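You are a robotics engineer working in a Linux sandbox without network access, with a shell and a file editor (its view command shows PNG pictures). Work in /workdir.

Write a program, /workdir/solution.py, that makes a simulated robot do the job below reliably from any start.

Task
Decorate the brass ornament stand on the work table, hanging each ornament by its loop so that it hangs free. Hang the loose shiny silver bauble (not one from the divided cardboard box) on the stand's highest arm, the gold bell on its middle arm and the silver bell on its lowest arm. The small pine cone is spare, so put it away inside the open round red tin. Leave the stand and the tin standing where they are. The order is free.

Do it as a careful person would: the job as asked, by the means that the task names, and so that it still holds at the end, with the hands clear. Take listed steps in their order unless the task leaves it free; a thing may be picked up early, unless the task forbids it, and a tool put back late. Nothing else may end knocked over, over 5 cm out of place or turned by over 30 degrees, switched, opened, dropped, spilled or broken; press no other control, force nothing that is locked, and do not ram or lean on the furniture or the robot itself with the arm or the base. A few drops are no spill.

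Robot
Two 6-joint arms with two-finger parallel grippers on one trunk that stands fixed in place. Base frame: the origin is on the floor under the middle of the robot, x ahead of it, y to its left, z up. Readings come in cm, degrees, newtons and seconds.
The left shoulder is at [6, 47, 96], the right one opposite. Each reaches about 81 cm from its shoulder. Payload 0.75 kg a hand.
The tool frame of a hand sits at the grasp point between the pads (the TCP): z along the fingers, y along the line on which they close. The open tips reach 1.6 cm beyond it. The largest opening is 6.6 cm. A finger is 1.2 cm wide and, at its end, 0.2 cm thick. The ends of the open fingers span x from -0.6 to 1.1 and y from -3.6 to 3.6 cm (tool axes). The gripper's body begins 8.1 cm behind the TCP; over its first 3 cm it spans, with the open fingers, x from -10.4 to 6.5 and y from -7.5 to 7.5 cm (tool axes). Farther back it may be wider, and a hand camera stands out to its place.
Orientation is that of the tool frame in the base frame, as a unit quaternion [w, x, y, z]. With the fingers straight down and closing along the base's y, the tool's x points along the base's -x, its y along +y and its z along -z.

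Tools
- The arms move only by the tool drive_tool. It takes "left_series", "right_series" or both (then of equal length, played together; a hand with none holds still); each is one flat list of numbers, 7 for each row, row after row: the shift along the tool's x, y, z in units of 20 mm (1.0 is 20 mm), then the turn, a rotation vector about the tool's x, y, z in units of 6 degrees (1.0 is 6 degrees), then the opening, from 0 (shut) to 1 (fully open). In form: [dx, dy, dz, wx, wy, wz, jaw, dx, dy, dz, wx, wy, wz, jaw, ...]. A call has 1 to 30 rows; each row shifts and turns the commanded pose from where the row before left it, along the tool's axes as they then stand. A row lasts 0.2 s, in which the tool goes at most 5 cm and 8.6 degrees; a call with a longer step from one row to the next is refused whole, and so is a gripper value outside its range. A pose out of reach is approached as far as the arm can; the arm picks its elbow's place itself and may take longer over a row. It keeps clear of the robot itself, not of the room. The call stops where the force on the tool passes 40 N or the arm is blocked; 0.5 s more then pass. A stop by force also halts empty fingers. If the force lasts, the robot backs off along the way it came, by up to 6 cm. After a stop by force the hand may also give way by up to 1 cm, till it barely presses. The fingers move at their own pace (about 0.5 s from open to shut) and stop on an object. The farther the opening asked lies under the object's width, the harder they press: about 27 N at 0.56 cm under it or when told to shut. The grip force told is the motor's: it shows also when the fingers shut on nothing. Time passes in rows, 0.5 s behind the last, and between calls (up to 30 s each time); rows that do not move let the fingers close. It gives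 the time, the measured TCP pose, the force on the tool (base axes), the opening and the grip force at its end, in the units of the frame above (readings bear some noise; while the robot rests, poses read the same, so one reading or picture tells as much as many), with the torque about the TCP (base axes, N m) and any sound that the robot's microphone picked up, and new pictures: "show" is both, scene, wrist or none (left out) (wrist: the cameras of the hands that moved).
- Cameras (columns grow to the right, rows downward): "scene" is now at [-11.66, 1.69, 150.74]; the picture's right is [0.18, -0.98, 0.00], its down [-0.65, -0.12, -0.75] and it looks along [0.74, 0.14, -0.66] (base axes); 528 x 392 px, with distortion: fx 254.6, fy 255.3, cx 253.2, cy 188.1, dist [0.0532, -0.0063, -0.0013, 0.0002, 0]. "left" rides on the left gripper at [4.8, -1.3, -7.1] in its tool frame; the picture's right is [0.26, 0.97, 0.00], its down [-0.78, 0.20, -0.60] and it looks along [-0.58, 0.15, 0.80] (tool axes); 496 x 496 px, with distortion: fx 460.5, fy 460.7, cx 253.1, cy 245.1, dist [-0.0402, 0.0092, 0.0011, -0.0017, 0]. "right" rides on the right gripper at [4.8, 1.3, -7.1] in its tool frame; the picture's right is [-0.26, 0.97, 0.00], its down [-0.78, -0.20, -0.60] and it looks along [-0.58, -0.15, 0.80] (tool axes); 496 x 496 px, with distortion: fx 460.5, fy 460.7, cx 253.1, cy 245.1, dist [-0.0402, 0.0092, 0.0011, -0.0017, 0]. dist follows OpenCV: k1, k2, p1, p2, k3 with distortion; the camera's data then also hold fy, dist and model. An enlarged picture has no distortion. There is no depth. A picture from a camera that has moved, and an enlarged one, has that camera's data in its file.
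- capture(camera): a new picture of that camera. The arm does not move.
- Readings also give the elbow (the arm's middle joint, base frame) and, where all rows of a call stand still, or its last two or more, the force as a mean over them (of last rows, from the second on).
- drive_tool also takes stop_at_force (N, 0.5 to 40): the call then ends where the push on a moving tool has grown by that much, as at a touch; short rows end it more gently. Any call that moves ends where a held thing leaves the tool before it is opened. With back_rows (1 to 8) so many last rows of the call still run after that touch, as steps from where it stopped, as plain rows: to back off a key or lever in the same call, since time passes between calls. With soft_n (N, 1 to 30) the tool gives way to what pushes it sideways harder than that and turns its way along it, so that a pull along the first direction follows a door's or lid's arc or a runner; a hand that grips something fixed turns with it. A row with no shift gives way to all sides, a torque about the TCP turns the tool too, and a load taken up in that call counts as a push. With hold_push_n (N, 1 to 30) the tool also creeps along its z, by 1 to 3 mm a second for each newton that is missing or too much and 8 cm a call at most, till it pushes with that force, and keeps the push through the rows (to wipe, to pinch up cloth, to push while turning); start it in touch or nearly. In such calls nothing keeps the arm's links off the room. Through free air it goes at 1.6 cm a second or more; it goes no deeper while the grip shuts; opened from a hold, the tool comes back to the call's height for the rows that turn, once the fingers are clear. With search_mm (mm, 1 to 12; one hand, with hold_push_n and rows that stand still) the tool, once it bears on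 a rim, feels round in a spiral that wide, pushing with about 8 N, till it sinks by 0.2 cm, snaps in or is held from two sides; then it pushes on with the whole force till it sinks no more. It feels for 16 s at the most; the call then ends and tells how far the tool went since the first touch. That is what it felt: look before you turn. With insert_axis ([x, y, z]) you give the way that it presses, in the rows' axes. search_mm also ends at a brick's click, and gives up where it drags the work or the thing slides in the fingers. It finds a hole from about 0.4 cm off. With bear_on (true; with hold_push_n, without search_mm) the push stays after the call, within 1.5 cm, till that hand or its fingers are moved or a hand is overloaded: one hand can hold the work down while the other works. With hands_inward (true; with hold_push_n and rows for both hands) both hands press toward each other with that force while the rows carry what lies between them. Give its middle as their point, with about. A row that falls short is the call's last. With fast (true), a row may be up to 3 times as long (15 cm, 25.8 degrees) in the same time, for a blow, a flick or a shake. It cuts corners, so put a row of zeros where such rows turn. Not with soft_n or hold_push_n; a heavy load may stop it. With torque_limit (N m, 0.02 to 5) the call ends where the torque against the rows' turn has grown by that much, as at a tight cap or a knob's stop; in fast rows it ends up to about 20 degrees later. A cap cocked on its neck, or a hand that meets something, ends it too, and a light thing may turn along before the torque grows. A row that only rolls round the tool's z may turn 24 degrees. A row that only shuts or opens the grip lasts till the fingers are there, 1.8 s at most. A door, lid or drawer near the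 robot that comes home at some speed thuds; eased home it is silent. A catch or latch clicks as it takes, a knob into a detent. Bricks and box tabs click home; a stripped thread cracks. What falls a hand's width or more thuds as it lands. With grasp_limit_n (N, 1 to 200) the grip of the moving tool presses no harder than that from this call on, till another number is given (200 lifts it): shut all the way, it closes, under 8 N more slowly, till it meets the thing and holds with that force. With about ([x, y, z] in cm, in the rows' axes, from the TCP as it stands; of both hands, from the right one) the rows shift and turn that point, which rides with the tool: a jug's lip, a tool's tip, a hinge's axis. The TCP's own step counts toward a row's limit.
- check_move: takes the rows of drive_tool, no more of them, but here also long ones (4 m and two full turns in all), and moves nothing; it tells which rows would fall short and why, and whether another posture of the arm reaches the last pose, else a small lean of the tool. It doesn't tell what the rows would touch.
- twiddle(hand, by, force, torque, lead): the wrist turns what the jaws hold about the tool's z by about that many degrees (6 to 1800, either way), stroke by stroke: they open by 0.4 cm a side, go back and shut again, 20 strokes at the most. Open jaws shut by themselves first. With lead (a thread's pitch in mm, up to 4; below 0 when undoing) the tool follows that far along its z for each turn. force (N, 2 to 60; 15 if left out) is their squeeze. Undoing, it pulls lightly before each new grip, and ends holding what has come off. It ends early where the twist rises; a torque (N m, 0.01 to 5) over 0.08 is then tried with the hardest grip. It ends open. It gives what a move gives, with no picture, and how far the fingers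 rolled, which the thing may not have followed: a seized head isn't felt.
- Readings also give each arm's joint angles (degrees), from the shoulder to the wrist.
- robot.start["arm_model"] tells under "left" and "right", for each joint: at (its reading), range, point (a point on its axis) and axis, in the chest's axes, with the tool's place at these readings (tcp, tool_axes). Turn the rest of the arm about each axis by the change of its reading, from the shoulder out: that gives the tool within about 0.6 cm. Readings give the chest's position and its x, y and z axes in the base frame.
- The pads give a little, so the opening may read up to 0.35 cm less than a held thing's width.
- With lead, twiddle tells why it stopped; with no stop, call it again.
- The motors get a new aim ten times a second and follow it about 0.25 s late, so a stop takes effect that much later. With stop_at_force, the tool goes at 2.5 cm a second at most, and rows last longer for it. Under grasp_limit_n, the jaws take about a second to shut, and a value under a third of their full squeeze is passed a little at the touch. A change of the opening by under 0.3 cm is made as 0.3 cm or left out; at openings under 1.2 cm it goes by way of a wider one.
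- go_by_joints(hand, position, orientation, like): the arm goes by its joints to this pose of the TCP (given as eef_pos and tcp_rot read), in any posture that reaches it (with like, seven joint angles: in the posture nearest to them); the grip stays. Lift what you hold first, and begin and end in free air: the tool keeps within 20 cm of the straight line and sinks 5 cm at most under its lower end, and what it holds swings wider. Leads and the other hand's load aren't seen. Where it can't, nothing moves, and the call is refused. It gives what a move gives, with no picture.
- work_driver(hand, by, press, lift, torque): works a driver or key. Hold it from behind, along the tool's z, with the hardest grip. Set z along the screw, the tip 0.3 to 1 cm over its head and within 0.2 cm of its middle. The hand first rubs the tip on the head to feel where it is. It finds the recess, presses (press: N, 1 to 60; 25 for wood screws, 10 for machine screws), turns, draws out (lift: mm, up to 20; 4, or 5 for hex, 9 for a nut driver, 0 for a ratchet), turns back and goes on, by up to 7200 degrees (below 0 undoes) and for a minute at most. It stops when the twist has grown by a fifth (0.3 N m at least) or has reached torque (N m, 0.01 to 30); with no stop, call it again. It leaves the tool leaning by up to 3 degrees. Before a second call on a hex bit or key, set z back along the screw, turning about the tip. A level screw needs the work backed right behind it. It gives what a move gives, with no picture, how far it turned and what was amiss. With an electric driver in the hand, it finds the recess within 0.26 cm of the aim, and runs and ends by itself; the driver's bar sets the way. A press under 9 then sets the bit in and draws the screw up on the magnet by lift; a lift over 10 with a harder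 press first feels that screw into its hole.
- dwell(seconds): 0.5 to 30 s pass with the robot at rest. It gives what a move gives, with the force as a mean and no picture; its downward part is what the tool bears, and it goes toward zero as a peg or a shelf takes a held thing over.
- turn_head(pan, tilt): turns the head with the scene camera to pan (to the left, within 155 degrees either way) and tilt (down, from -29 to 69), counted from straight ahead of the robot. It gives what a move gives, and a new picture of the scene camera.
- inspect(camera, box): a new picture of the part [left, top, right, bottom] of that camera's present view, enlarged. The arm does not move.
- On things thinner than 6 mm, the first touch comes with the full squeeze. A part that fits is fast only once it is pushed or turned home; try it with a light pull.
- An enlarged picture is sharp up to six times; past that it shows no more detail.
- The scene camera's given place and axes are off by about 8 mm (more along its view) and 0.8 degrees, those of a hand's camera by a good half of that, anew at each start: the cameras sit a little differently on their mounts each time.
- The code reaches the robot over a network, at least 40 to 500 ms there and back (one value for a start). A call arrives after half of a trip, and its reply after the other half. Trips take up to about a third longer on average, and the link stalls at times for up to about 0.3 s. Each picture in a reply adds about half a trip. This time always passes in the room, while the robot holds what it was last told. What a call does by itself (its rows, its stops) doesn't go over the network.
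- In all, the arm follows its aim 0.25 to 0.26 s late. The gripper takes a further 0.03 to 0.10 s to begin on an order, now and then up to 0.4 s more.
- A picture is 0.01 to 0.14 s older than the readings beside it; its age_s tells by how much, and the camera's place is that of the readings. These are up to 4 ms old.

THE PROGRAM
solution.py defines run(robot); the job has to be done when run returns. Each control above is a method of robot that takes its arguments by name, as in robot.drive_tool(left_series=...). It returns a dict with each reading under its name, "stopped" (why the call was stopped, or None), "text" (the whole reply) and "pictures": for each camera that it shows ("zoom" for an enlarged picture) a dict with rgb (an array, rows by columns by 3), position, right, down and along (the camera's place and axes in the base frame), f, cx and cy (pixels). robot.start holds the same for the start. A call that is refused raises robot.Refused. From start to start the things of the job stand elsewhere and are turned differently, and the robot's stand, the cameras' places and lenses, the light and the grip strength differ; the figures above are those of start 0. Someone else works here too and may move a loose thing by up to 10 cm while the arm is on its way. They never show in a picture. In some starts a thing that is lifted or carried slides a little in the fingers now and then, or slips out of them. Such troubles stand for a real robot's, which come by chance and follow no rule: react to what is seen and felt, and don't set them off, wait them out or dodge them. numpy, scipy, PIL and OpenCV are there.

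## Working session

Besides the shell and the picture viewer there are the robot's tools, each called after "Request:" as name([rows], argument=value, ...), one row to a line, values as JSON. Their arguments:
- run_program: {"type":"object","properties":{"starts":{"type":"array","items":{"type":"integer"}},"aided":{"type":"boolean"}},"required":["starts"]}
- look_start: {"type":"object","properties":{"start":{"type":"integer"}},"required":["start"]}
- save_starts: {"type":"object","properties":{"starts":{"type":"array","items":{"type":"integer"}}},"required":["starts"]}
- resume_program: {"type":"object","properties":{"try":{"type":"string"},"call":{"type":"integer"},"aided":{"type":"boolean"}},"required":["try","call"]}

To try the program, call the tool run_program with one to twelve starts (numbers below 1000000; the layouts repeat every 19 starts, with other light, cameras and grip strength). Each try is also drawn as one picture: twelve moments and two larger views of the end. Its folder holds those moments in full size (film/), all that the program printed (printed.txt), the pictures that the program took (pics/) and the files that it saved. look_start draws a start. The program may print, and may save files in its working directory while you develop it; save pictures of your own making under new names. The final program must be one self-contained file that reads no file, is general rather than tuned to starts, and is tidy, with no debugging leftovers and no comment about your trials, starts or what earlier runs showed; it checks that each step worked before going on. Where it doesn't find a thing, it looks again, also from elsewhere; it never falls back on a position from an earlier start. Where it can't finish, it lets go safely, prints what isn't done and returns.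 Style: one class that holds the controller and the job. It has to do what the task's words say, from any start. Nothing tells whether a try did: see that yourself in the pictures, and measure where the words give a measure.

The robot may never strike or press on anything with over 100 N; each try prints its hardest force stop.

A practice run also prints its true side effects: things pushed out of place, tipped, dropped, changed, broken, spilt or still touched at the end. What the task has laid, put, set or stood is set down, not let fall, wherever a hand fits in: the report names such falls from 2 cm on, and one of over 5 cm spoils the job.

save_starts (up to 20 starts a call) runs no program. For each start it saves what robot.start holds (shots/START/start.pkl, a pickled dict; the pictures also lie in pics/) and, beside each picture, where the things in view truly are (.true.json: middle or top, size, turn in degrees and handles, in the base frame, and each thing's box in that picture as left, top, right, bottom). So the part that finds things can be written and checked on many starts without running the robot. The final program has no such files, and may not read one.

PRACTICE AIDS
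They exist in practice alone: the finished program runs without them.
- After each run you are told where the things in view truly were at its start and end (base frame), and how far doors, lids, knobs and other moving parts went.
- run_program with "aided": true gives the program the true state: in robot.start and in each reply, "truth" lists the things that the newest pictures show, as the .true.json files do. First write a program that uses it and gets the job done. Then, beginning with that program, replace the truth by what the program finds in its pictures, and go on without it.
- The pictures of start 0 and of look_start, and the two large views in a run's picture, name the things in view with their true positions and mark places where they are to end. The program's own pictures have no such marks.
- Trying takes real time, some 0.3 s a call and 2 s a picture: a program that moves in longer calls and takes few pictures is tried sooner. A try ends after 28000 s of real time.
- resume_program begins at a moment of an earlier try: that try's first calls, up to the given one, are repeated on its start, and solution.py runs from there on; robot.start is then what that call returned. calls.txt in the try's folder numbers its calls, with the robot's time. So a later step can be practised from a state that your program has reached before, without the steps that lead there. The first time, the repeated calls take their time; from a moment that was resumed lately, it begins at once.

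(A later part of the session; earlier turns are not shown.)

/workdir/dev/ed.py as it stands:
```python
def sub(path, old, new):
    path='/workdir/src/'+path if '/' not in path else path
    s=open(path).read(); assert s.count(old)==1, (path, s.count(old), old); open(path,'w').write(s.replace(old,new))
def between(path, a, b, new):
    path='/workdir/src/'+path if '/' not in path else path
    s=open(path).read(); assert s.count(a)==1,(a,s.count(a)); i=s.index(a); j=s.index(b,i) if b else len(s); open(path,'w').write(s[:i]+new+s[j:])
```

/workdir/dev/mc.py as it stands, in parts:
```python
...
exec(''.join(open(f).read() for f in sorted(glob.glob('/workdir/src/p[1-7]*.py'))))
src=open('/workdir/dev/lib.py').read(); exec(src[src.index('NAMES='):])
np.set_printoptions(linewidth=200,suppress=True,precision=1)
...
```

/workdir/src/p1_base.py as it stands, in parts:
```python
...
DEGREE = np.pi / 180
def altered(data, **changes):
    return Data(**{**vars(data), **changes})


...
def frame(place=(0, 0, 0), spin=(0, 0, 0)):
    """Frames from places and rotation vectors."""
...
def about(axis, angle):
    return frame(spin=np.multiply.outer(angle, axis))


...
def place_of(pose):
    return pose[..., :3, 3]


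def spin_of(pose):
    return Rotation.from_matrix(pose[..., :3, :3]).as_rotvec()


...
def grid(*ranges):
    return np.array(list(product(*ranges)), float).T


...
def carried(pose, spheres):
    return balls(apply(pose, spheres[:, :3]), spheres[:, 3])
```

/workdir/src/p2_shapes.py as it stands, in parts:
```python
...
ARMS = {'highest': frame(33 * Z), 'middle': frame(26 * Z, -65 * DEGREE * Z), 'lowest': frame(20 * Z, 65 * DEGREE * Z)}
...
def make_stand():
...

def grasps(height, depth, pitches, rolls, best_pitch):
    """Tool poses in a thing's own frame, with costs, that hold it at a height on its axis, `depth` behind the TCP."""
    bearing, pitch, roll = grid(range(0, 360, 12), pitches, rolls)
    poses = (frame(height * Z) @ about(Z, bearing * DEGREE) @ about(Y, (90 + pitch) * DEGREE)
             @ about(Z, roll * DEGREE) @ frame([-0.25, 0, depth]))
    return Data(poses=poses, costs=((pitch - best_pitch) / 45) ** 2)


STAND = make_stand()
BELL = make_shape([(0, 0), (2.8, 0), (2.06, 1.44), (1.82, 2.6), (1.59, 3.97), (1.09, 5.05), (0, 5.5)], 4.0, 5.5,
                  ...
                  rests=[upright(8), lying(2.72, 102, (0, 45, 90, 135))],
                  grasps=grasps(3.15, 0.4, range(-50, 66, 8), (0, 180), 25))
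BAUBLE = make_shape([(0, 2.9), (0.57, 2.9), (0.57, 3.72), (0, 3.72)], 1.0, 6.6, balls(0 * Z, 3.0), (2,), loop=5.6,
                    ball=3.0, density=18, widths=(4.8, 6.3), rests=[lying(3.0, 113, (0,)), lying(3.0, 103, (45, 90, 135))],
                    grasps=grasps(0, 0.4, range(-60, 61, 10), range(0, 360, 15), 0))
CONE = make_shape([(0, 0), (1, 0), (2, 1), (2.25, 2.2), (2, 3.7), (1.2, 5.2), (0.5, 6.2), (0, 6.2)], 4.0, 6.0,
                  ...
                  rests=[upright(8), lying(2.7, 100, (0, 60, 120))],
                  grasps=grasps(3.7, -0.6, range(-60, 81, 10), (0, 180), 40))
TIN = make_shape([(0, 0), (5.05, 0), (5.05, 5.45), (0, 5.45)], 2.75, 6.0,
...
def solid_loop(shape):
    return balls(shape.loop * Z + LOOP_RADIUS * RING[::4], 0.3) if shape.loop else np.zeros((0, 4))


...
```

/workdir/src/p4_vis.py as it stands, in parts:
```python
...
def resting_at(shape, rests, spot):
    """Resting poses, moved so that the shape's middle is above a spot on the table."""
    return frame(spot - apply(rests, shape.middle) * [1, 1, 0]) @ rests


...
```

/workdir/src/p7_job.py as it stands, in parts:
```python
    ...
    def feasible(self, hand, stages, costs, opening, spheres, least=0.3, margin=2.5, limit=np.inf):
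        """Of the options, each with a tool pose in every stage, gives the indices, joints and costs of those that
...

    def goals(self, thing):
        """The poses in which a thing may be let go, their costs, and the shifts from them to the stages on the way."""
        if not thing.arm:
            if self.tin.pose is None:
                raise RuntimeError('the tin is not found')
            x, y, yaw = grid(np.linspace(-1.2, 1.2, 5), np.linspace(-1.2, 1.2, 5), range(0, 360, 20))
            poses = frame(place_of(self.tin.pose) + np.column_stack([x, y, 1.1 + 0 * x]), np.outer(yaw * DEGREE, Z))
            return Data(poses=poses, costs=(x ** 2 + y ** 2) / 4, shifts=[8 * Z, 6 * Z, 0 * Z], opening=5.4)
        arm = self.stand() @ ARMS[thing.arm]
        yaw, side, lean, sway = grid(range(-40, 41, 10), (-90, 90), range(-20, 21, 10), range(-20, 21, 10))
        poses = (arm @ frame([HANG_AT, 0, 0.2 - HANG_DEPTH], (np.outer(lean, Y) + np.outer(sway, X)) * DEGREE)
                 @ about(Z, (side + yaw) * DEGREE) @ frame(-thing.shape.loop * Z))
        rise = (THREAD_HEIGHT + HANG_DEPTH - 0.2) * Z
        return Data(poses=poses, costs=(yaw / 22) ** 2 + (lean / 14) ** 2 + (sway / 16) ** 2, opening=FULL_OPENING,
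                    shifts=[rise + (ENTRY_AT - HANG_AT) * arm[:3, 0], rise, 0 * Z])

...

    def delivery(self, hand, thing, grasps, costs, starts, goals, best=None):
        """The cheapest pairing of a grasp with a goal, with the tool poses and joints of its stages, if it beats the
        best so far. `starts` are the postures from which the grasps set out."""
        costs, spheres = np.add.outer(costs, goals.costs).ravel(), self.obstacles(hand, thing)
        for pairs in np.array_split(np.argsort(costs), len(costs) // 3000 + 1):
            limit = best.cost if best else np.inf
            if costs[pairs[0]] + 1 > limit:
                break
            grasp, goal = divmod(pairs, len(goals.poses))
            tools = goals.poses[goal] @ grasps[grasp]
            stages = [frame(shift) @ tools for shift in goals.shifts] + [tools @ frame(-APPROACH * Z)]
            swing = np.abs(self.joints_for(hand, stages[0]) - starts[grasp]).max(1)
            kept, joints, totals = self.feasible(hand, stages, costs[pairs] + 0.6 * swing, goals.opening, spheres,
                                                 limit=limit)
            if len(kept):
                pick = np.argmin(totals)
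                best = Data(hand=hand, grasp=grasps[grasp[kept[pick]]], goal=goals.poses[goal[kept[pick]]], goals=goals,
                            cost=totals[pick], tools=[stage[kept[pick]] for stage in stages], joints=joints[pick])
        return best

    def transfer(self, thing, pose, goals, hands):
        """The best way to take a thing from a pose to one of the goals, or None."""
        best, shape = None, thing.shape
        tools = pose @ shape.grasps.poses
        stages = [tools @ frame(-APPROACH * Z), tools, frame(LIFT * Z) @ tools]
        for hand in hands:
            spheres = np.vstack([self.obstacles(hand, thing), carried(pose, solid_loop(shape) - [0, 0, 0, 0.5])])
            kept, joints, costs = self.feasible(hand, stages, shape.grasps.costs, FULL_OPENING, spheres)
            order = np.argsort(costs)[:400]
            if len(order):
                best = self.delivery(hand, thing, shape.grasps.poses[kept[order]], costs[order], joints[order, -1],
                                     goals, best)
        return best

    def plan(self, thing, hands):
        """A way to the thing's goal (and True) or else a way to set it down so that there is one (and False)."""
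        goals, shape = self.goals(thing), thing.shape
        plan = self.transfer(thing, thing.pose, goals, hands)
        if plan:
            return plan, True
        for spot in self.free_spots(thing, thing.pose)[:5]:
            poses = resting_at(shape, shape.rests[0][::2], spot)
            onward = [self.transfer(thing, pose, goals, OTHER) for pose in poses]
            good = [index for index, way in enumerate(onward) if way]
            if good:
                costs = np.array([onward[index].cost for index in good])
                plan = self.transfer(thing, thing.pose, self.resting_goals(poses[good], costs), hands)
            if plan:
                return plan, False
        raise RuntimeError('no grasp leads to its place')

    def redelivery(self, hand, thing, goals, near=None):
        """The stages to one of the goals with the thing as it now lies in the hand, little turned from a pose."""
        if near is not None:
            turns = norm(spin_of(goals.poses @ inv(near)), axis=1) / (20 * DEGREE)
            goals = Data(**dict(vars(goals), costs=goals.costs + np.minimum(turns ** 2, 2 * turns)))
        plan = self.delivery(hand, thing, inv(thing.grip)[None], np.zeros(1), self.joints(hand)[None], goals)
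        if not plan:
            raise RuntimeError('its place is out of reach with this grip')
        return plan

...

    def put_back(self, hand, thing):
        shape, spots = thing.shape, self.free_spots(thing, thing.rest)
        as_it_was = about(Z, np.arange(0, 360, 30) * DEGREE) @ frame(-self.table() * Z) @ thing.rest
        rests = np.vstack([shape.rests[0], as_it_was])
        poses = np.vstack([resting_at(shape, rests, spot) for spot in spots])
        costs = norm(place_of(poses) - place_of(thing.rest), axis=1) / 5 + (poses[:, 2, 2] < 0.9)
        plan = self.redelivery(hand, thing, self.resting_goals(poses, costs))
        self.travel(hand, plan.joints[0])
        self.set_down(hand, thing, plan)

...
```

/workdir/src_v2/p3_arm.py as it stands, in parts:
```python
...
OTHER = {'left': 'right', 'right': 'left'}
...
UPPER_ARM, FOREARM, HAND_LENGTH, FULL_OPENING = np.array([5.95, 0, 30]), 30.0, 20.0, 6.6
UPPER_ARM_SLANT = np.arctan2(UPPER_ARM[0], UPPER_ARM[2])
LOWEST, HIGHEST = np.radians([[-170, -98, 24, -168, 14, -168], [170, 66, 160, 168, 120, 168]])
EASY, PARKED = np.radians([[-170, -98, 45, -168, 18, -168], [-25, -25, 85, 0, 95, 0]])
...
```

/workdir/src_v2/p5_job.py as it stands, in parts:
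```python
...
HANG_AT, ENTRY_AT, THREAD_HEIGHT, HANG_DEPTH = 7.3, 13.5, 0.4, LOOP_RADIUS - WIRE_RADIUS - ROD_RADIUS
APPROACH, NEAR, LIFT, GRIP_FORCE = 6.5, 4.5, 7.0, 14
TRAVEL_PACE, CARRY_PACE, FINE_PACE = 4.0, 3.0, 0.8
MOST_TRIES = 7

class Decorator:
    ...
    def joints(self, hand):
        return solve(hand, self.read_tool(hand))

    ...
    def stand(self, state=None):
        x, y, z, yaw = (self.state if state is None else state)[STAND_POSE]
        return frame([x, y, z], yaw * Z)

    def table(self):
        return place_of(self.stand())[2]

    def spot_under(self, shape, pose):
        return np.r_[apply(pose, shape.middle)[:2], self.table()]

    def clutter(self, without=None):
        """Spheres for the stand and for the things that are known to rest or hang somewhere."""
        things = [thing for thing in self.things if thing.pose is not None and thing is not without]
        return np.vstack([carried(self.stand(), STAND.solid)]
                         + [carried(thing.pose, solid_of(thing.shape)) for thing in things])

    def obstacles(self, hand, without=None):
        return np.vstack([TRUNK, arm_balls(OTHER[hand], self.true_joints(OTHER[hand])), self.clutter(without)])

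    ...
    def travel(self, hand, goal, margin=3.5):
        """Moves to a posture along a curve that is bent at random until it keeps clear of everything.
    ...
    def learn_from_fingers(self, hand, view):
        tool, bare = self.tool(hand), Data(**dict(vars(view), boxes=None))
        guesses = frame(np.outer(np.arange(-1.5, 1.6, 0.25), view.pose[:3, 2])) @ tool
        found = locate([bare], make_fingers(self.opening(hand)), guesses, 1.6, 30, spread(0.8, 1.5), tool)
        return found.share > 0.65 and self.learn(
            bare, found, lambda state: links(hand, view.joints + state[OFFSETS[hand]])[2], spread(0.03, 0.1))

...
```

```bash
cd /workdir; python3 - <<'EOF'
import sys; sys.path.insert(0,'/workdir/dev')
from ed import *
between('p2_shapes.py','def grasps(','STAND = make_stand()','''def grasps(height, depths, pitches, rolls, best_pitch):
    """Tool poses in a thing's own frame, with costs, that hold it at a height on its axis and at one of the depths
    behind the TCP, of which the first is the safest."""
    bearing, pitch, roll, depth = grid(range(0, 360, 12), pitches, rolls, depths)
    poses = (frame(height * Z) @ about(Z, bearing * DEGREE) @ about(Y, (90 + pitch) * DEGREE)
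             @ about(Z, roll * DEGREE) @ frame(np.outer(depth, Z) - 0.25 * X))
    return Data(poses=poses, costs=((pitch - best_pitch) / 45) ** 2 + 4 * (depths[0] - depth))


''')
sub('p2_shapes.py','grasps(3.15, 0.4, range(-50, 66, 8), (0, 180), 25)','grasps(3.15, (0.4, -0.6), range(-58, 71, 8), (0, 180), 25)')
sub('p2_shapes.py','grasps(0, 0.4, range(-60, 61, 10), range(0, 360, 15), 0)','grasps(0, (0.4, -0.6), range(-60, 61, 10), range(0, 360, 15), 0)')
sub('p2_shapes.py','grasps(3.7, -0.6, range','grasps(3.7, (-0.6,), range')
sub('p3_arm.py','[[-170, -98, 24, -168, 14, -168], [170, 66, 160, 168, 120, 168]]','[[-170, -98, 20, -168, 10, -168], [170, 68.5, 160, 168, 120, 168]]')
between('p7_job.py','    def goals(self, thing):','    def delivery(','''    def gaps(self, thing, poses):
        """How far a thing's body is from the stand and the other things in each of the poses."""
        spheres, body = self.clutter(thing), thing.shape.solid
        centres = body[:, :3] @ poses[:, :3, :3].swapaxes(1, 2) + poses[:, None, :3, 3]
        return (norm(centres[:, :, None] - spheres[:, :3], axis=-1) - body[:, 3:] - spheres[:, 3]).min((1, 2))

    def goals(self, thing):
        """The poses in which a thing may be let go, their costs, and the shifts from them to the stages on the way."""
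        if not thing.arm:
            return self.tin_goals()
        arm = self.stand() @ ARMS[thing.arm]
        yaw, side, lean, sway = grid(range(-40, 41, 10), (-90, 90), range(-30, 31, 10),
                                     (-60, -45, -32, -20, -10, 0, 10, 20, 32, 45, 60))
        poses = (arm @ frame([HANG_AT, 0, 0.2 - HANG_DEPTH], np.outer(sway * DEGREE, X)) @ about(Y, lean * DEGREE)
                 @ about(Z, (side + yaw) * DEGREE) @ frame(-thing.shape.loop * Z))
        costs = (yaw / 22) ** 2 + (lean / 14) ** 2 + (sway / 16) ** 2
        rise = (THREAD_HEIGHT + HANG_DEPTH - 0.2) * Z
        good = (np.hypot(yaw, lean) < 46) & (np.minimum(self.gaps(thing, poses), self.gaps(thing, frame(rise) @ poses)) > 0)
        return Data(poses=poses[good], costs=costs[good], opening=FULL_OPENING,
                    shifts=[rise + (ENTRY_AT - HANG_AT) * arm[:3, 0], rise, 0 * Z])

    def tin_goals(self):
        if self.tin.pose is None:
            raise RuntimeError('the tin is not found')
        x, y, yaw = grid(np.linspace(-1.2, 1.2, 5), np.linspace(-1.2, 1.2, 5), range(0, 360, 20))
        level = frame(np.column_stack([x, y, 1.1 + 0 * x]), np.outer(yaw * DEGREE, Z))
        heading, tilt, roll = grid(range(0, 360, 30), (22, 45), range(0, 360, 30)) * DEGREE
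        leaning = about(Z, heading) @ frame([-1, 0, 3.4]) @ about(Y, tilt) @ about(Z, roll) @ frame(-2.2 * Z)
        return Data(poses=frame(place_of(self.tin.pose)) @ np.vstack([level, leaning]), opening=5.4,
                    costs=np.r_[(x ** 2 + y ** 2) / 4, 6 + 8 * tilt], shifts=[8 * Z, 6 * Z, 0 * Z])

    def resting_goals(self, thing, pose):
        """Poses in which a thing can be set down: in its first way or as it rested in the given pose, and on the table
        for sure, that is between spots that bore something. Lying, its loop should point at the robot."""
        shape, here = thing.shape, self.spot_under(thing.shape, pose)
        known = np.array([here, place_of(self.stand())] + self.homes)
        spots = np.unique((known[:, None] + known).reshape(-1, 3) / 2, axis=0) * [1, 1, 0] + self.table() * Z
        turns = about(Z, np.arange(0, 360, 24) * DEGREE)
        rests = np.vstack([turns @ shape.rests[0][0], turns @ frame(-self.table() * Z) @ pose])
        poses = frame(0.3 * Z) @ np.vstack([resting_at(shape, rests, spot) for spot in spots])
        gaps = self.gaps(thing, poses)
        costs = (norm(place_of(poses) - here, axis=1) / 8 + np.maximum(4 - gaps, 0)
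                 + (poses[:, 2, 2] < 0.9) * (0 if shape.ball else 8 + 2 * poses[:, 0, 2]))
        good = gaps > min(1.5, gaps.max() - 0.1)
        return Data(poses=poses[good], costs=costs[good], shifts=[LIFT * Z, 0 * Z], opening=FULL_OPENING)

''')
between('p7_job.py','    def plan(self, thing, hands):','    def redelivery(','''    def plan(self, thing, hands):
        """A way to the thing's goal (and True), or else a way to set it down for a better grasp (and False)."""
        goals = self.goals(thing)
        direct = self.transfer(thing, thing.pose, goals, hands)
        if direct and direct.cost < DIRECT_COST:
            return direct, True
        stops, first = self.resting_goals(thing, thing.pose), None
        for _ in range(6):
            step = self.transfer(thing, thing.pose, stops, hands)
            if not step:
                break
            first, onward = first or step, self.transfer(thing, frame(-0.3 * Z) @ step.goal, goals, OTHER)
            if onward and (not direct or onward.cost < direct.cost - 6):
                return step, False
            alike = norm(place_of(stops.poses) - place_of(step.goal), axis=1) / 6 + norm(spin_of(stops.poses @ inv(step.goal)), axis=1)
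            stops = altered(stops, costs=stops.costs + 8 * np.exp(-alike ** 2))
        if not direct and not first:
            raise RuntimeError('no grasp leads to its place')
        return direct or first, bool(direct)

''')
sub('p7_job.py','goals = Data(**dict(vars(goals), costs=goals.costs + np.minimum(turns ** 2, 2 * turns)))','goals = altered(goals, costs=goals.costs + np.minimum(turns ** 2, 2 * turns))')
between('p7_job.py','    def put_back(','        self.travel(hand, plan.joints[0])\n        self.set_down','''    def put_back(self, hand, thing):
        plan = self.redelivery(hand, thing, self.resting_goals(thing, thing.rest))
''')
sub('p7_job.py','for pairs in np.array_split(np.argsort(costs), len(costs) // 3000 + 1):','for pairs in np.array_split(np.argsort(costs), len(costs) // 3000 + 1)[:40]:')
sub('p5_job.py','MOST_TRIES = 7','MOST_TRIES, DIRECT_COST = 7, 20')
sub('p5_job.py','Data(**dict(vars(view), boxes=None))','altered(view, boxes=None)')
EOF
export OMP_NUM_THREADS=1; (timeout 570 python3 dev/mc.py drop 0 38 > /tmp/a.txt &  timeout 570 python3 dev/mc.py drop 38 76 > /tmp/b.txt; wait); cat /tmp/a.txt /tmp/b.txt | sed -E 's/  +/ /g; s/\.([] ])/\1/g'
```

```text
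1 gold bell X [64.5 17.8 77.9] rel [ 3.6 12.2] axis [-0 -1 -0.2] 0s
4 gold bell X [69.6 12.7 77.9] rel [12.3 10.6] axis [-0.6 -0.8 -0.2] 0s
5 gold bell X [59.4 7.7 77.9] rel [5.6 9.2] axis [ 0.9 -0.3 -0.2] 0s
7 gold bell X [69.1 15.7 77.9] rel [ 8.3 10 ] axis [ 0.4 -0.9 -0.2] 0s
8 gold bell X [64.3 19.9 77.9] rel [ 3.4 14.3] axis [ 0.7 0.7 -0.2] 0s
9 gold bell X [61 9.1 77.9] rel [ 7.2 10.5] axis [ 0.4 0.9 -0.2] 0s
10 gold bell X [71.7 18.2 77.9] rel [10.9 12.6] axis [ 0.1 1 -0.2] 0s
11 gold bell X [68.5 22.9 77.9] rel [ 7.6 17.2] axis [-0.2 -1 -0.2] 0s
14 gold bell X [69.2 14.9 77.9] rel [8.4 9.2] axis [ 1 0.1 -0.2] 0s
16 gold bell X [57.5 11.6 77.9] rel [ 3.7 13 ] axis [ 0.6 0.7 -0.2] 0s
17 gold bell X [68.1 17.7 77.9] rel [ 7.2 12 ] axis [-0.2 1 -0.2] 0s
18 gold bell X [63.7 19.6 77.9] rel [ 2.8 13.9] axis [-0.6 -0.8 -0.2] 0s
31 silver bauble X [74.3 20.4 78.6] rel [17 18.3] axis [ 0.9 -0.3 -0.4] 0s
gold bell l10|X|l29|l13|X|X|l14|X|X|X|X|X|l12|l14|X|l12 l5|X|X|X
silver bauble l8|l8|l12|l6|l7|l4|l8|l4|l8|l5|l8|l4|X|l4|l10|l7|l5|l8|l6
cpu 18
40 silver bell X [47.6 -6.3 77.9] rel [-13.2 -12 ] axis [-0.4 -0.9 -0.2] 0s
42 silver bell X [ 45.4 -10.4 77.9] rel [-11.8 -12.6] axis [-0.2 1 -0.2] 0s
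50 silver bell X [45.4 -6.2 77.9] rel [-11.8 -8.4] axis [ 0.6 0.8 -0.2] 0s
51 silver bell X [ 37.9 -10.4 77.9] rel [-12.4 -5.4] axis [ 0 1 -0.2] 0s
53 silver bell X [46.6 -2.3 77.9] rel [-10.6 -4.4] axis [ 0.1 1 -0.2] 0s
55 silver bell X [49 -0.2 77.9] rel [-11.8 -5.8] axis [-0.4 0.9 -0.2] 0s
56 silver bell X [45 -6.1 77.9] rel [-15.8 -11.7] axis [-0.7 -0.7 -0.2] 0s
61 pine cone X [ 45.5 -15.9 78 ] rel [-11.8 -18.1] axis [ 1 0.2 -0.2] 0s
62 pine cone X [ 43.8 -15.6 78 ] rel [-10 -14.2] axis [ 0.8 0.6 -0.2] 0s
65 pine cone X [ 59.6 -11.3 78 ] rel [ -1.3 -16.9] axis [-0.3 -0.9 -0.2] 0s
69 pine cone X [ 51.7 -22.5 78 ] rel [ -5.6 -24.6] axis [ 0.7 0.7 -0.2] 0s
silver bell r11|l15|X|r11|X|r13|l17|l14|l17|l16|r15|l17|X|X|r18|X|r10|X|X
pine cone r11 r5|r25 r12 r16|r17 r12 r4|r12 r4|X|X|r16 r12 r4|r12 r6|X|r12 r4|r12 r11 r4|r11 r11 r4|X|r11 r4|r28 r12 r4|l11 r4|r12 r12 r4|r14 r4|r14 r11 r4
cpu 124
```

```bash
cd /workdir; python3 - <<'EOF'
import sys; sys.path.insert(0,'/workdir/dev')
from ed import *
between('p2_shapes.py','def grasps(','STAND = make_stand()','''def grasps(height, depth, opening, pitches, rolls, best_pitch, cost=0):
    """Tool poses in a thing's own frame, with costs, that hold it at a height on its axis, `depth` behind the TCP."""
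    bearing, pitch, roll = grid(range(0, 360, 12), pitches, rolls)
    poses = (frame(height * Z) @ about(Z, bearing * DEGREE) @ about(Y, (90 + pitch) * DEGREE)
             @ about(Z, roll * DEGREE) @ frame([-0.25, 0, depth]))
    return Data(poses=poses, costs=cost + ((pitch - best_pitch) / 45) ** 2, opening=opening)


''')
sub('p2_shapes.py','grasps=grasps(3.15, (0.4, -0.6), range(-58, 71, 8), (0, 180), 25))','''grasps=[grasps(3.15, 0.4, 6.6, range(-50, 66, 8), (0, 180), 25),
                          grasps(3.15, -0.7, 5.2, range(-62, 71, 6), (0, 180), 25, 4),
                          grasps(3.15, -0.7, 5.8, range(-62, 71, 6), (-25, -13, 13, 25, 155, 167, 193, 205), 25, 12)])''')
sub('p2_shapes.py','grasps=grasps(0, (0.4, -0.6), range(-60, 61, 10), range(0, 360, 15), 0))','''grasps=[grasps(0, 0.4, 6.6, range(-60, 61, 10), range(0, 360, 15), 0),
                            grasps(0, -0.7, 6.6, range(-75, 66, 10), range(0, 360, 10), 0, 5)])''')
sub('p2_shapes.py','grasps=grasps(3.7, (-0.6,), range(-60, 81, 10), (0, 180), 40))','''grasps=[grasps(3.7, -0.6, 6.6, range(-60, 81, 10), (0, 180), 40),
                          grasps(3.0, -0.8, 6.0, range(-60, 81, 7), (-30, -15, 0, 15, 30, 150, 165, 180, 195, 210), 40, 6)])''')
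between('p7_job.py','    def transfer(','    def plan(','''    def transfer(self, thing, pose, goals, hands):
        """The best way to take a thing from a pose to one of the goals, or None."""
        best, loop = None, carried(pose, solid_loop(thing.shape) - [0, 0, 0, 0.5])
        for kind, hand in product(thing.shape.grasps, hands):
            tools = pose @ kind.poses
            kept, joints, costs = self.feasible(hand, [tools @ frame(-APPROACH * Z), tools, frame(LIFT * Z) @ tools],
                                                kind.costs, kind.opening, np.vstack([self.obstacles(hand, thing), loop]),
                                                limit=best.cost if best else np.inf)
            order = np.argsort(costs)[:300]
            way = self.delivery(hand, thing, kind.poses[kept[order]], costs[order], joints[order, -1], goals, best)
            best = best if way is best else altered(way, opening=kind.opening)
        return best

''')
sub('p7_job.py',"if costs[pairs[0]] + 1 > limit:","if not len(pairs) or costs[pairs[0]] + 1 > limit:")
sub('p7_job.py',"shifts=[LIFT * Z, 0 * Z], opening=FULL_OPENING)","shifts=[LIFT * Z, 0 * Z], opening=shape.grasps[1].opening)")
EOF
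export OMP_NUM_THREADS=1; (timeout 570 python3 dev/mc.py drop 0 38 > /tmp/a.txt &  timeout 570 python3 dev/mc.py drop 38 76 > /tmp/b.txt; wait); cat /tmp/a.txt /tmp/b.txt | sed -E 's/  +/ /g; s/\.([] ])/\1/g'
```

```text
4 gold bell X [69.6 12.7 77.9] rel [12.3 10.6] axis [-0.6 -0.8 -0.2] 0s
10 gold bell X [71.7 18.2 77.9] rel [10.9 12.6] axis [ 0.1 1 -0.2] 0s
11 gold bell X [68.5 22.9 77.9] rel [ 7.6 17.2] axis [-0.2 -1 -0.2] 0s
gold bell l8|l40 l15|l28 l6|l11|X|l15|l13|l29 l14|l29 l12|l34 l9|X|X|l12|l12|l34 l16|l12 l5|l26 l5|l21 l9|l23 l13
silver bauble l8|l8|l13|l6|l7|l4|l8|l4|l8|l5|l8|l4|l15|l4|l11|l7|l5|l8|l7
cpu 26
42 silver bell X [ 45.4 -10.4 77.9] rel [-11.8 -12.6] axis [-0.2 1 -0.2] 0s
62 pine cone X [ 43.8 -15.6 78 ] rel [-10 -14.2] axis [ 0.8 0.6 -0.2] 0s
65 pine cone X [ 59.6 -11.3 78 ] rel [ -1.3 -16.9] axis [-0.3 -0.9 -0.2] 0s
silver bell r10|l13|r30 r9|r11|X|r13|r16|l12|l15|l15|r14|l16|r29 r9|r18|l15|l21 l5|r9|l23 l10|r19
pine cone r11 r5|r13 r16|l12 r4|r11 r4|r21 r12 r4|X|r16 r11 r4|r11 r6|X|r12 r4|r12 r11 r4|r11 r11 r4|r22 r11 r4|r11 r4|r17 r6|l11 r4|r12 r11 r4|r11 r4|r14 r4
cpu 266
```

```bash
cd /workdir; ls; wc -l src/*.py; cat dev/build.sh
```

```text
__pycache__
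dev
pics
runs
shots
solution.py
src
src_v1
src_v2
start0
v
   91 src/p1_base.py
  107 src/p2_shapes.py
  124 src/p3_arm.py
  332 src/p4_vis.py
  322 src/p5_job.py
  126 src/p6_find.py
  379 src/p7_job.py
 1481 total
#!/bin/bash
cd /workdir; cat src/p[1-7]*.py > solution.py; for f in "$@"; do cat dev/$f.py >> solution.py; done; python3 -m py_compile solution.py; wc -l solution.py
```

```bash
cd /workdir; cat src/p1_base.py src/p2_shapes.py
```

```text
"""Hangs three ornaments on the brass stand and puts the spare pine cone into the tin.

Things are found by fitting their outlines to pictures. Pictures of the stand and of the fingers also
calibrate the arms and cameras. One hand carries, while the other hand's camera watches the loop.
Lengths are in cm, angles in radians, and poses are 4 x 4 frames in the robot's base frame.
"""
from itertools import product
from types import SimpleNamespace as Data

import cv2
import numpy as np
from numpy.linalg import inv, norm
from scipy.spatial.transform import Rotation

X, Y, Z = np.eye(3)
DEGREE = np.pi / 180


def altered(data, **changes):
    return Data(**{**vars(data), **changes})


# ---------------------------------------------------------------- frames

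def unit(vector):
    return vector / norm(vector, axis=-1, keepdims=True)


def frame(place=(0, 0, 0), spin=(0, 0, 0)):
    """Frames from places and rotation vectors."""
    place, spin = np.broadcast_arrays(np.asarray(place, float), np.asarray(spin, float))
    pose = np.zeros(place.shape[:-1] + (4, 4))
    pose[..., :3, :3] = Rotation.from_rotvec(np.array(spin).reshape(-1, 3)).as_matrix().reshape(place.shape + (3,))
    pose[..., :3, 3], pose[..., 3, 3] = place, 1
    return pose


def from_axes(place, *axes):
    pose = frame(place)
    pose[..., :3, :3] = np.stack(axes, -1)
    return pose


def about(axis, angle):
    return frame(spin=np.multiply.outer(angle, axis))


def around(pivot, spin):
    return frame(pivot, spin) @ frame(-pivot)


def place_of(pose):
    return pose[..., :3, 3]


def spin_of(pose):
    return Rotation.from_matrix(pose[..., :3, :3]).as_rotvec()


def apply(pose, points):
    return points @ np.swapaxes(pose[..., :3, :3], -1, -2) + place_of(pose)


def difference(pose, other, anchor):
    """The shift of an anchor point and the turn that lead from the other pose to this one."""
    return np.r_[apply(pose, anchor) - apply(other, anchor), spin_of(pose @ inv(other))]


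def spread(shift, turn):
    """Six deviations from those of a shift (cm) and a turn (degrees)."""
    return np.r_[np.broadcast_to(shift, 3), np.broadcast_to(turn, 3) * DEGREE]


def grid(*ranges):
    return np.array(list(product(*ranges)), float).T


def circle(count):
    angle = np.arange(count) * 2 * np.pi / count
    return np.column_stack([np.cos(angle), np.sin(angle), 0 * angle])


def balls(centres, radius):
    centres = np.reshape(centres, (-1, 3))
    return np.column_stack([centres, np.broadcast_to(radius, len(centres))])


def carried(pose, spheres):
    return balls(apply(pose, spheres[:, :3]), spheres[:, 3])


# ---------------------------------------------------------------- the things

TABLE_HEIGHT = 76.0
LOOP_RADIUS, WIRE_RADIUS = 1.88, 0.08
ROD_RADIUS, ROD_LENGTH, ROD_TIP = 0.25, 10.0, np.array([10.8, 0, 0.8])
ARMS = {'highest': frame(33 * Z), 'middle': frame(26 * Z, -65 * DEGREE * Z), 'lowest': frame(20 * Z, 65 * DEGREE * Z)}
RING = circle(48)[:, [0, 2, 1]]
LEANS = np.vstack([frame(spin=tilt * circle(1 + int(105 * np.sin(tilt)))) for tilt in np.arange(0, np.pi, 0.06)])


def make_shape(profile, middle, size, solid=None, creases=(), rods=(), loop=None, ball=None, pitch=0.25, **more):
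    """A turned body (radius and height pairs, from the foot up) with straight rods, a wire loop or a ball.

    All of it lies within `size` of the height `middle` on its axis; `solid` holds spheres that stand for it."""
    points, tangents, radii = [np.zeros((0, 3))], [np.zeros((0, 3))], [np.zeros(0)]
    for start, end, radius, gap in rods:
        count = max(2, round(norm(end - start) / gap))
        points.append(start + np.outer((np.arange(count) + 0.5) / count, end - start))
        tangents.append(np.tile(unit(end - start), (count, 1)))
        radii.append(np.full(count, radius))
    if loop:
        points.append(loop * Z + LOOP_RADIUS * RING)
        tangents.append(np.cross(RING, Y))
        radii.append(np.full(len(RING), WIRE_RADIUS))
    return Data(profile=np.array(profile, float), middle=middle * Z, size=size, solid=solid, creases=creases, loop=loop,
                ball=ball, pitch=pitch, leans=LEANS if ball else frame()[None],
                wires=(np.vstack(points), np.vstack(tangents), np.concatenate(radii)), **more)


def make_stand():
    rods = [(3.3 * Z, 35.9 * Z, 0.55, 1.0)]
    solid = [balls(np.linspace(3 * Z, 38 * Z, 24), 0.9), balls(6.5 * circle(18) + 0.2 * Z, 1.1),
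             balls(3.6 * circle(7) - 0.5 * Z, 2.3)]
    for arm in ARMS.values():
        root, bend, tip = apply(arm, np.array([0.9 * X, ROD_LENGTH * X, ROD_TIP]))
        rods += [(root, bend, ROD_RADIUS, 0.5), (bend, tip, ROD_RADIUS, 0.3)]
        solid.append(balls([*np.linspace(root, bend, 8), tip], 0.45))
    profile = [(0, 0), (7.5, 0), (7.5, 0.8), (1.6, 1.8), (0.55, 3), (0, 3.01), (0, 36.09), (0.55, 36.1), (1, 37.1),
               (0, 38.5)]
    boxes = Data(frames=np.array([frame(19 * Z)] + [arm @ frame(5.4 * X) for arm in ARMS.values()]),
                 halves=np.array([19 * Z] + [5.4 * X] * 3), radii=np.array([0.5, 0.15, 0.15, 0.15]))
    return make_shape(profile, 20, 22, np.vstack(solid), (2,), rods, pitch=0.5, density=11, boxes=boxes,
                      rests=[about(Z, np.arange(0, 360, 6) * DEGREE)])


def make_fingers(opening):
    """The edges of both fingertips that a hand's camera sees, in the tool frame."""
    inner, outer = np.array([-0.17, opening / 2, 1.6]), np.array([0.82, opening / 2, 1.6])
    ridge = outer + 0.16 * Y
    edges = [(inner, outer, 0.06), (inner, inner + [-1.21, 0.33, -3.5], 0.15), (ridge, ridge + [0.41, 0.85, -2], 0.08)]
    return make_shape([(0, 0), (0, 0.01)], 1.0, 4.5,
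                      rods=[(a * side, b * side, 0, gap) for a, b, gap in edges for side in ([1, 1, 1], [1, -1, 1])])


def upright(count):
    return about(Z, np.arange(count) * np.pi / count)


def lying(height, tilt, rolls):
    roll, heading = grid(rolls, np.arange(0, 360, 22.5)) * DEGREE
    return frame(height * Z) @ about(Z, heading) @ about(X, tilt * DEGREE) @ about(Z, roll)


def grasps(height, depth, opening, pitches, rolls, best_pitch, cost=0):
    """Tool poses in a thing's own frame, with costs, that hold it at a height on its axis, `depth` behind the TCP."""
    bearing, pitch, roll = grid(range(0, 360, 12), pitches, rolls)
    poses = (frame(height * Z) @ about(Z, bearing * DEGREE) @ about(Y, (90 + pitch) * DEGREE)
             @ about(Z, roll * DEGREE) @ frame([-0.25, 0, depth]))
    return Data(poses=poses, costs=cost + ((pitch - best_pitch) / 45) ** 2, opening=opening)


STAND = make_stand()
BELL = make_shape([(0, 0), (2.8, 0), (2.06, 1.44), (1.82, 2.6), (1.59, 3.97), (1.09, 5.05), (0, 5.5)], 4.0, 5.5,
                  balls([0.6 * Z, 3.5 * Z], [2.8, 2.0]), (5,), loop=7.24, density=18, widths=(2.4, 5.2),
                  rests=[upright(8), lying(2.72, 102, (0, 45, 90, 135))],
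                  grasps=[grasps(3.15, 0.4, 6.6, range(-50, 66, 8), (0, 180), 25),
                          grasps(3.15, -0.7, 5.2, range(-62, 71, 6), (0, 180), 25, 4),
                          grasps(3.15, -0.7, 5.8, range(-62, 71, 6), (-25, -13, 13, 25, 155, 167, 193, 205), 25, 12)])
BAUBLE = make_shape([(0, 2.9), (0.57, 2.9), (0.57, 3.72), (0, 3.72)], 1.0, 6.6, balls(0 * Z, 3.0), (2,), loop=5.6,
                    ball=3.0, density=18, widths=(4.8, 6.3), rests=[lying(3.0, 113, (0,)), lying(3.0, 103, (45, 90, 135))],
                    grasps=[grasps(0, 0.4, 6.6, range(-60, 61, 10), range(0, 360, 15), 0),
                            grasps(0, -0.7, 6.6, range(-75, 66, 10), range(0, 360, 10), 0, 5)])
CONE = make_shape([(0, 0), (1, 0), (2, 1), (2.25, 2.2), (2, 3.7), (1.2, 5.2), (0.5, 6.2), (0, 6.2)], 4.0, 6.0,
                  balls([2.2 * Z, 4.4 * Z], [2.5, 1.8]), loop=8.0, density=6, widths=(2.4, 5.6),
                  rests=[upright(8), lying(2.7, 100, (0, 60, 120))],
                  grasps=[grasps(3.7, -0.6, 6.6, range(-60, 81, 10), (0, 180), 40),
                          grasps(3.0, -0.8, 6.0, range(-60, 81, 7), (-30, -15, 0, 15, 30, 150, 165, 180, 195, 210), 40, 6)])
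TIN = make_shape([(0, 0), (5.05, 0), (5.05, 5.45), (0, 5.45)], 2.75, 6.0,
                 balls([5.5 * circle(30) + height * Z for height in (2.8, 5.0)], 0.5), (2,), pitch=0.4, density=12,
                 rests=[upright(1)])

# A thing's name, shape and arm, and the least and most that it is brighter, warmer and greener than the table.
THINGS = [('tin', TIN, None, [-3, 0.1, -2], [-0.4, 2, -0.22]),
          ('gold bell', BELL, 'middle', [-1.3, 0.2, -0.03], [0.3, 1.2, 0.4]),
          ('silver bauble', BAUBLE, 'highest', [-0.8, -0.6, -0.15], [0.6, 0.12, 0.12]),
          ('silver bell', BELL, 'lowest', [-0.68, -0.5, -0.1], [0.5, 0.2, 0.1]),
          ('pine cone', CONE, None, [-1.8, -0.3, -0.16], [-0.52, 0.2, 0.08])]


def solid_loop(shape):
    return balls(shape.loop * Z + LOOP_RADIUS * RING[::4], 0.3) if shape.loop else np.zeros((0, 4))


def solid_of(shape):
    return np.vstack([shape.solid, solid_loop(shape)])
```

```bash
cd /workdir; cat src/p3_arm.py
```

```text
# ---------------------------------------------------------------- the arms

OTHER = {'left': 'right', 'right': 'left'}
SIDE = {'left': -1, 'right': 1}
UPPER_ARM, FOREARM, HAND_LENGTH, FULL_OPENING = np.array([5.95, 0, 30]), 30.0, 20.0, 6.6
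UPPER_ARM_SLANT = np.arctan2(UPPER_ARM[0], UPPER_ARM[2])
LOWEST, HIGHEST = np.radians([[-170, -98, 20, -168, 10, -168], [170, 68.5, 160, 168, 120, 168]])
EASY, PARKED = np.radians([[-170, -98, 45, -168, 18, -168], [-25, -25, 85, 0, 95, 0]])
TRUNK = balls(np.linspace([4, -60, 74], [4, 60, 74], 13), 14)
FINGERS = slice(6, 14)


def shoulder(hand):
    return np.array([6.0, -47.0 * SIDE[hand], 96.0])


def links(hand, joints):
    """The frames of the upper arm, the forearm and the tool."""
    angles = np.moveaxis(joints * [SIDE[hand], 1, 1, SIDE[hand], 1, SIDE[hand]], -1, 0)
    upper = frame(shoulder(hand)) @ about(Z, angles[0]) @ about(Y, angles[1])
    fore = upper @ frame(UPPER_ARM) @ about(Y, angles[2])
    wrist = fore @ frame(FOREARM * Z) @ about(Z, angles[3]) @ about(Y, angles[4]) @ about(Z, angles[5])
    return upper, fore, wrist @ frame(HAND_LENGTH * Z)


def solve(hand, tool):
    """The joint angles for tool poses, elbow up; out of reach, the elbow comes out straight."""
    wrist = apply(tool, -HAND_LENGTH * Z) - shoulder(hand)
    span, upper = norm(wrist, axis=-1), norm(UPPER_ARM)
    bend = np.arccos(np.clip((span ** 2 - upper ** 2 - FOREARM ** 2) / (2 * upper * FOREARM), -1, 1))
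    waist = np.arctan2(wrist[..., 1], wrist[..., 0])
    lean = np.arccos(wrist[..., 2] / span) - np.arctan2(FOREARM * np.sin(bend), upper + FOREARM * np.cos(bend))
    rest = about(Y, -lean - bend) @ about(Z, -waist) @ tool
    return np.stack([SIDE[hand] * waist, lean - UPPER_ARM_SLANT, bend + UPPER_ARM_SLANT,
                     SIDE[hand] * np.arctan2(rest[..., 1, 2], rest[..., 0, 2]),
                     np.arccos(np.clip(rest[..., 2, 2], -1, 1)),
                     SIDE[hand] * np.arctan2(rest[..., 2, 1], -rest[..., 2, 0])], -1)


def strain(joints):
    """A cost that grows towards the ends of the joints' ranges and is infinite beyond them. A stretched elbow costs
    too, since the joints' friction then reads as a large force."""
    room = np.minimum(joints - LOWEST, HIGHEST - joints) / (15 * DEGREE)
    stretch = np.maximum(58 - joints[..., 2] / DEGREE, 0) / 15
    return np.where((room > 0).all(-1), 2 * (np.maximum(1 - room, 0) ** 2).sum(-1) + 2 * stretch ** 2, np.inf)


def straight_way(hand, start, goal, shares):
    """Postures between two others in which the wrist turns evenly while the TCP keeps near the straight line."""
    path, (first, last) = start + shares * (goal - start), place_of(links(hand, np.array([start, goal]))[2])
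    for _ in range(8):
        tools = links(hand, path)[2]
        shifted = frame(0.5 * (first + shares * (last - first) - place_of(tools))) @ tools
        path[:, :3] = solve(hand, shifted)[:, :3]
    return path


def lag(hand, joints):
    """How far the joints rest beyond their command, by weight and friction, after falling and after rising angles."""
    upper, fore, tool = links(hand, joints)
    levers = np.array([upper[:3, :3] @ unit(UPPER_ARM), fore[:3, 2], tool[:3, 2]]) @ np.cross(upper[:3, 1], Z)
    return np.radians([[0.15, levers @ [1.76, 1.94, 0.75] - 1.01, levers @ [0, 0.75, 0.07] + 0.05, 0.2, 0.35, 0.2],
                       [-0.15, levers @ [0.57, 0.17, 0.2] - 0.72, levers @ [0, 0.49, 0.07] - 0.65, -0.2, -0.2, -0.2]])


def arm_boxes(hand, joints, opening, load=()):
    """An arm as rounded boxes (frames, half sizes, radii), with spheres in the tool frame as its load."""
    upper, fore, tool = links(hand, joints)
    parts = [([0, 0, -10.3], [3, 7.5, 2.2], 0), ([-6.6, 0, -11], [4.6, 2.6, 3], 0), ([0, 0, -17.5], [3.2, 3.2, 5.5], 0),
             ([4.35, 1.3 * SIDE[hand], -8.9], [2.35, 2, 2.1], 0)]
    for (near, far), side in product([(0, 1.5), (1.5, 3.2), (3.2, 5.5), (5.5, 9.7)], (-1, 1)):
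        depth = 0.25 * near + 0.75 * far
        low = np.array([-0.17 - 0.345 * depth, opening / 2 + 0.095 * near, 1.6 - far])
        high = np.array([0.82 + 0.205 * depth, opening / 2 + min(0.16 + 0.425 * depth, 2.6), 1.6 - near])
        parts.append(((low + high) / 2 * [1, side, 1], (high - low) / 2, 0))
    parts += [(sphere[:3], [0, 0, 0], sphere[3]) for sphere in load]
    centres, halves, radii = zip(*parts)
    limbs = np.stack([upper @ frame(0.75 * UPPER_ARM, UPPER_ARM_SLANT * Y), fore @ frame(FOREARM / 2 * Z)], -3)
    return Data(frames=np.concatenate([limbs, tool[..., None, :, :] @ frame(centres)], -3),
                halves=np.vstack([7.5 * Z, 15 * Z, halves]), radii=np.r_[4.5, 4, radii])


def arm_balls(hand, joints):
    """Generous spheres round an arm, for the other one to keep away from."""
    upper, fore, tool = links(hand, joints)
    hand_points = np.array([[0, 0, -15], [0, 5, -10], [0, -5, -10], [-7, 0, -11], [4, 0, -9], [0, 0, -2]])
    return balls(np.vstack([np.linspace(place_of(upper), place_of(fore), 4), apply(tool, hand_points),
                            np.linspace(place_of(fore), apply(fore, FOREARM * Z), 5)[1:]]), 7.5)


def clearance(boxes, spheres, floor):
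    """The least distance from an arm's boxes to the spheres and the table top, which the fingers may come closer to."""
    axes, places = boxes.frames[..., :3, :3].astype(np.float32), place_of(boxes.frames).astype(np.float32)
    outside = np.abs(spheres[:, :3].astype(np.float32) @ axes - places[..., None, :] @ axes)
    outside = np.maximum(outside - boxes.halves[:, None].astype(np.float32), 0)
    gaps = np.sqrt(np.einsum('...i,...i', outside, outside)) - spheres[:, 3].astype(np.float32)
    heights = places[..., 2] - (np.abs(axes[..., 2, :]) * boxes.halves).sum(-1) - floor
    heights[..., FINGERS] += np.minimum(2 * heights[..., FINGERS] - 0.9, 1.3)
    return (np.minimum(gaps.min(-1), heights) - boxes.radii).min(-1)


def hidden(eyes, points, boxes):
    """Whether one of the boxes lies between an eye and a point."""
    back, halves = inv(boxes.frames), boxes.halves + boxes.radii[:, None] + 0.15
    start, end = (np.einsum('bij,...j->...bi', back[:, :3, :3], ends) + place_of(back) for ends in (eyes, points))
    low, high = ((side * halves - start) / (end - start + 1e-9) for side in (-1, 1))
    enter, leave = np.minimum(low, high).max(-1), np.maximum(low, high).min(-1)
    return ((enter < leave) & (enter > 0) & (enter < 1)).any(-1)


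def cubes(spheres):
    return Data(frames=frame(spheres[:, :3]), halves=0 * spheres[:, :3], radii=spheres[:, 3])


def joined(*sets):
    return Data(**{key: np.concatenate([vars(boxes)[key] for boxes in sets]) for key in vars(sets[0])})


def resampled(path, lengths, shares):
    """The rows of a path at shares of its length; `lengths` are those of its legs."""
    travelled = np.r_[0, np.cumsum(lengths + 1e-9)]
    return np.column_stack([np.interp(shares * travelled[-1], travelled, column) for column in path.T])
```

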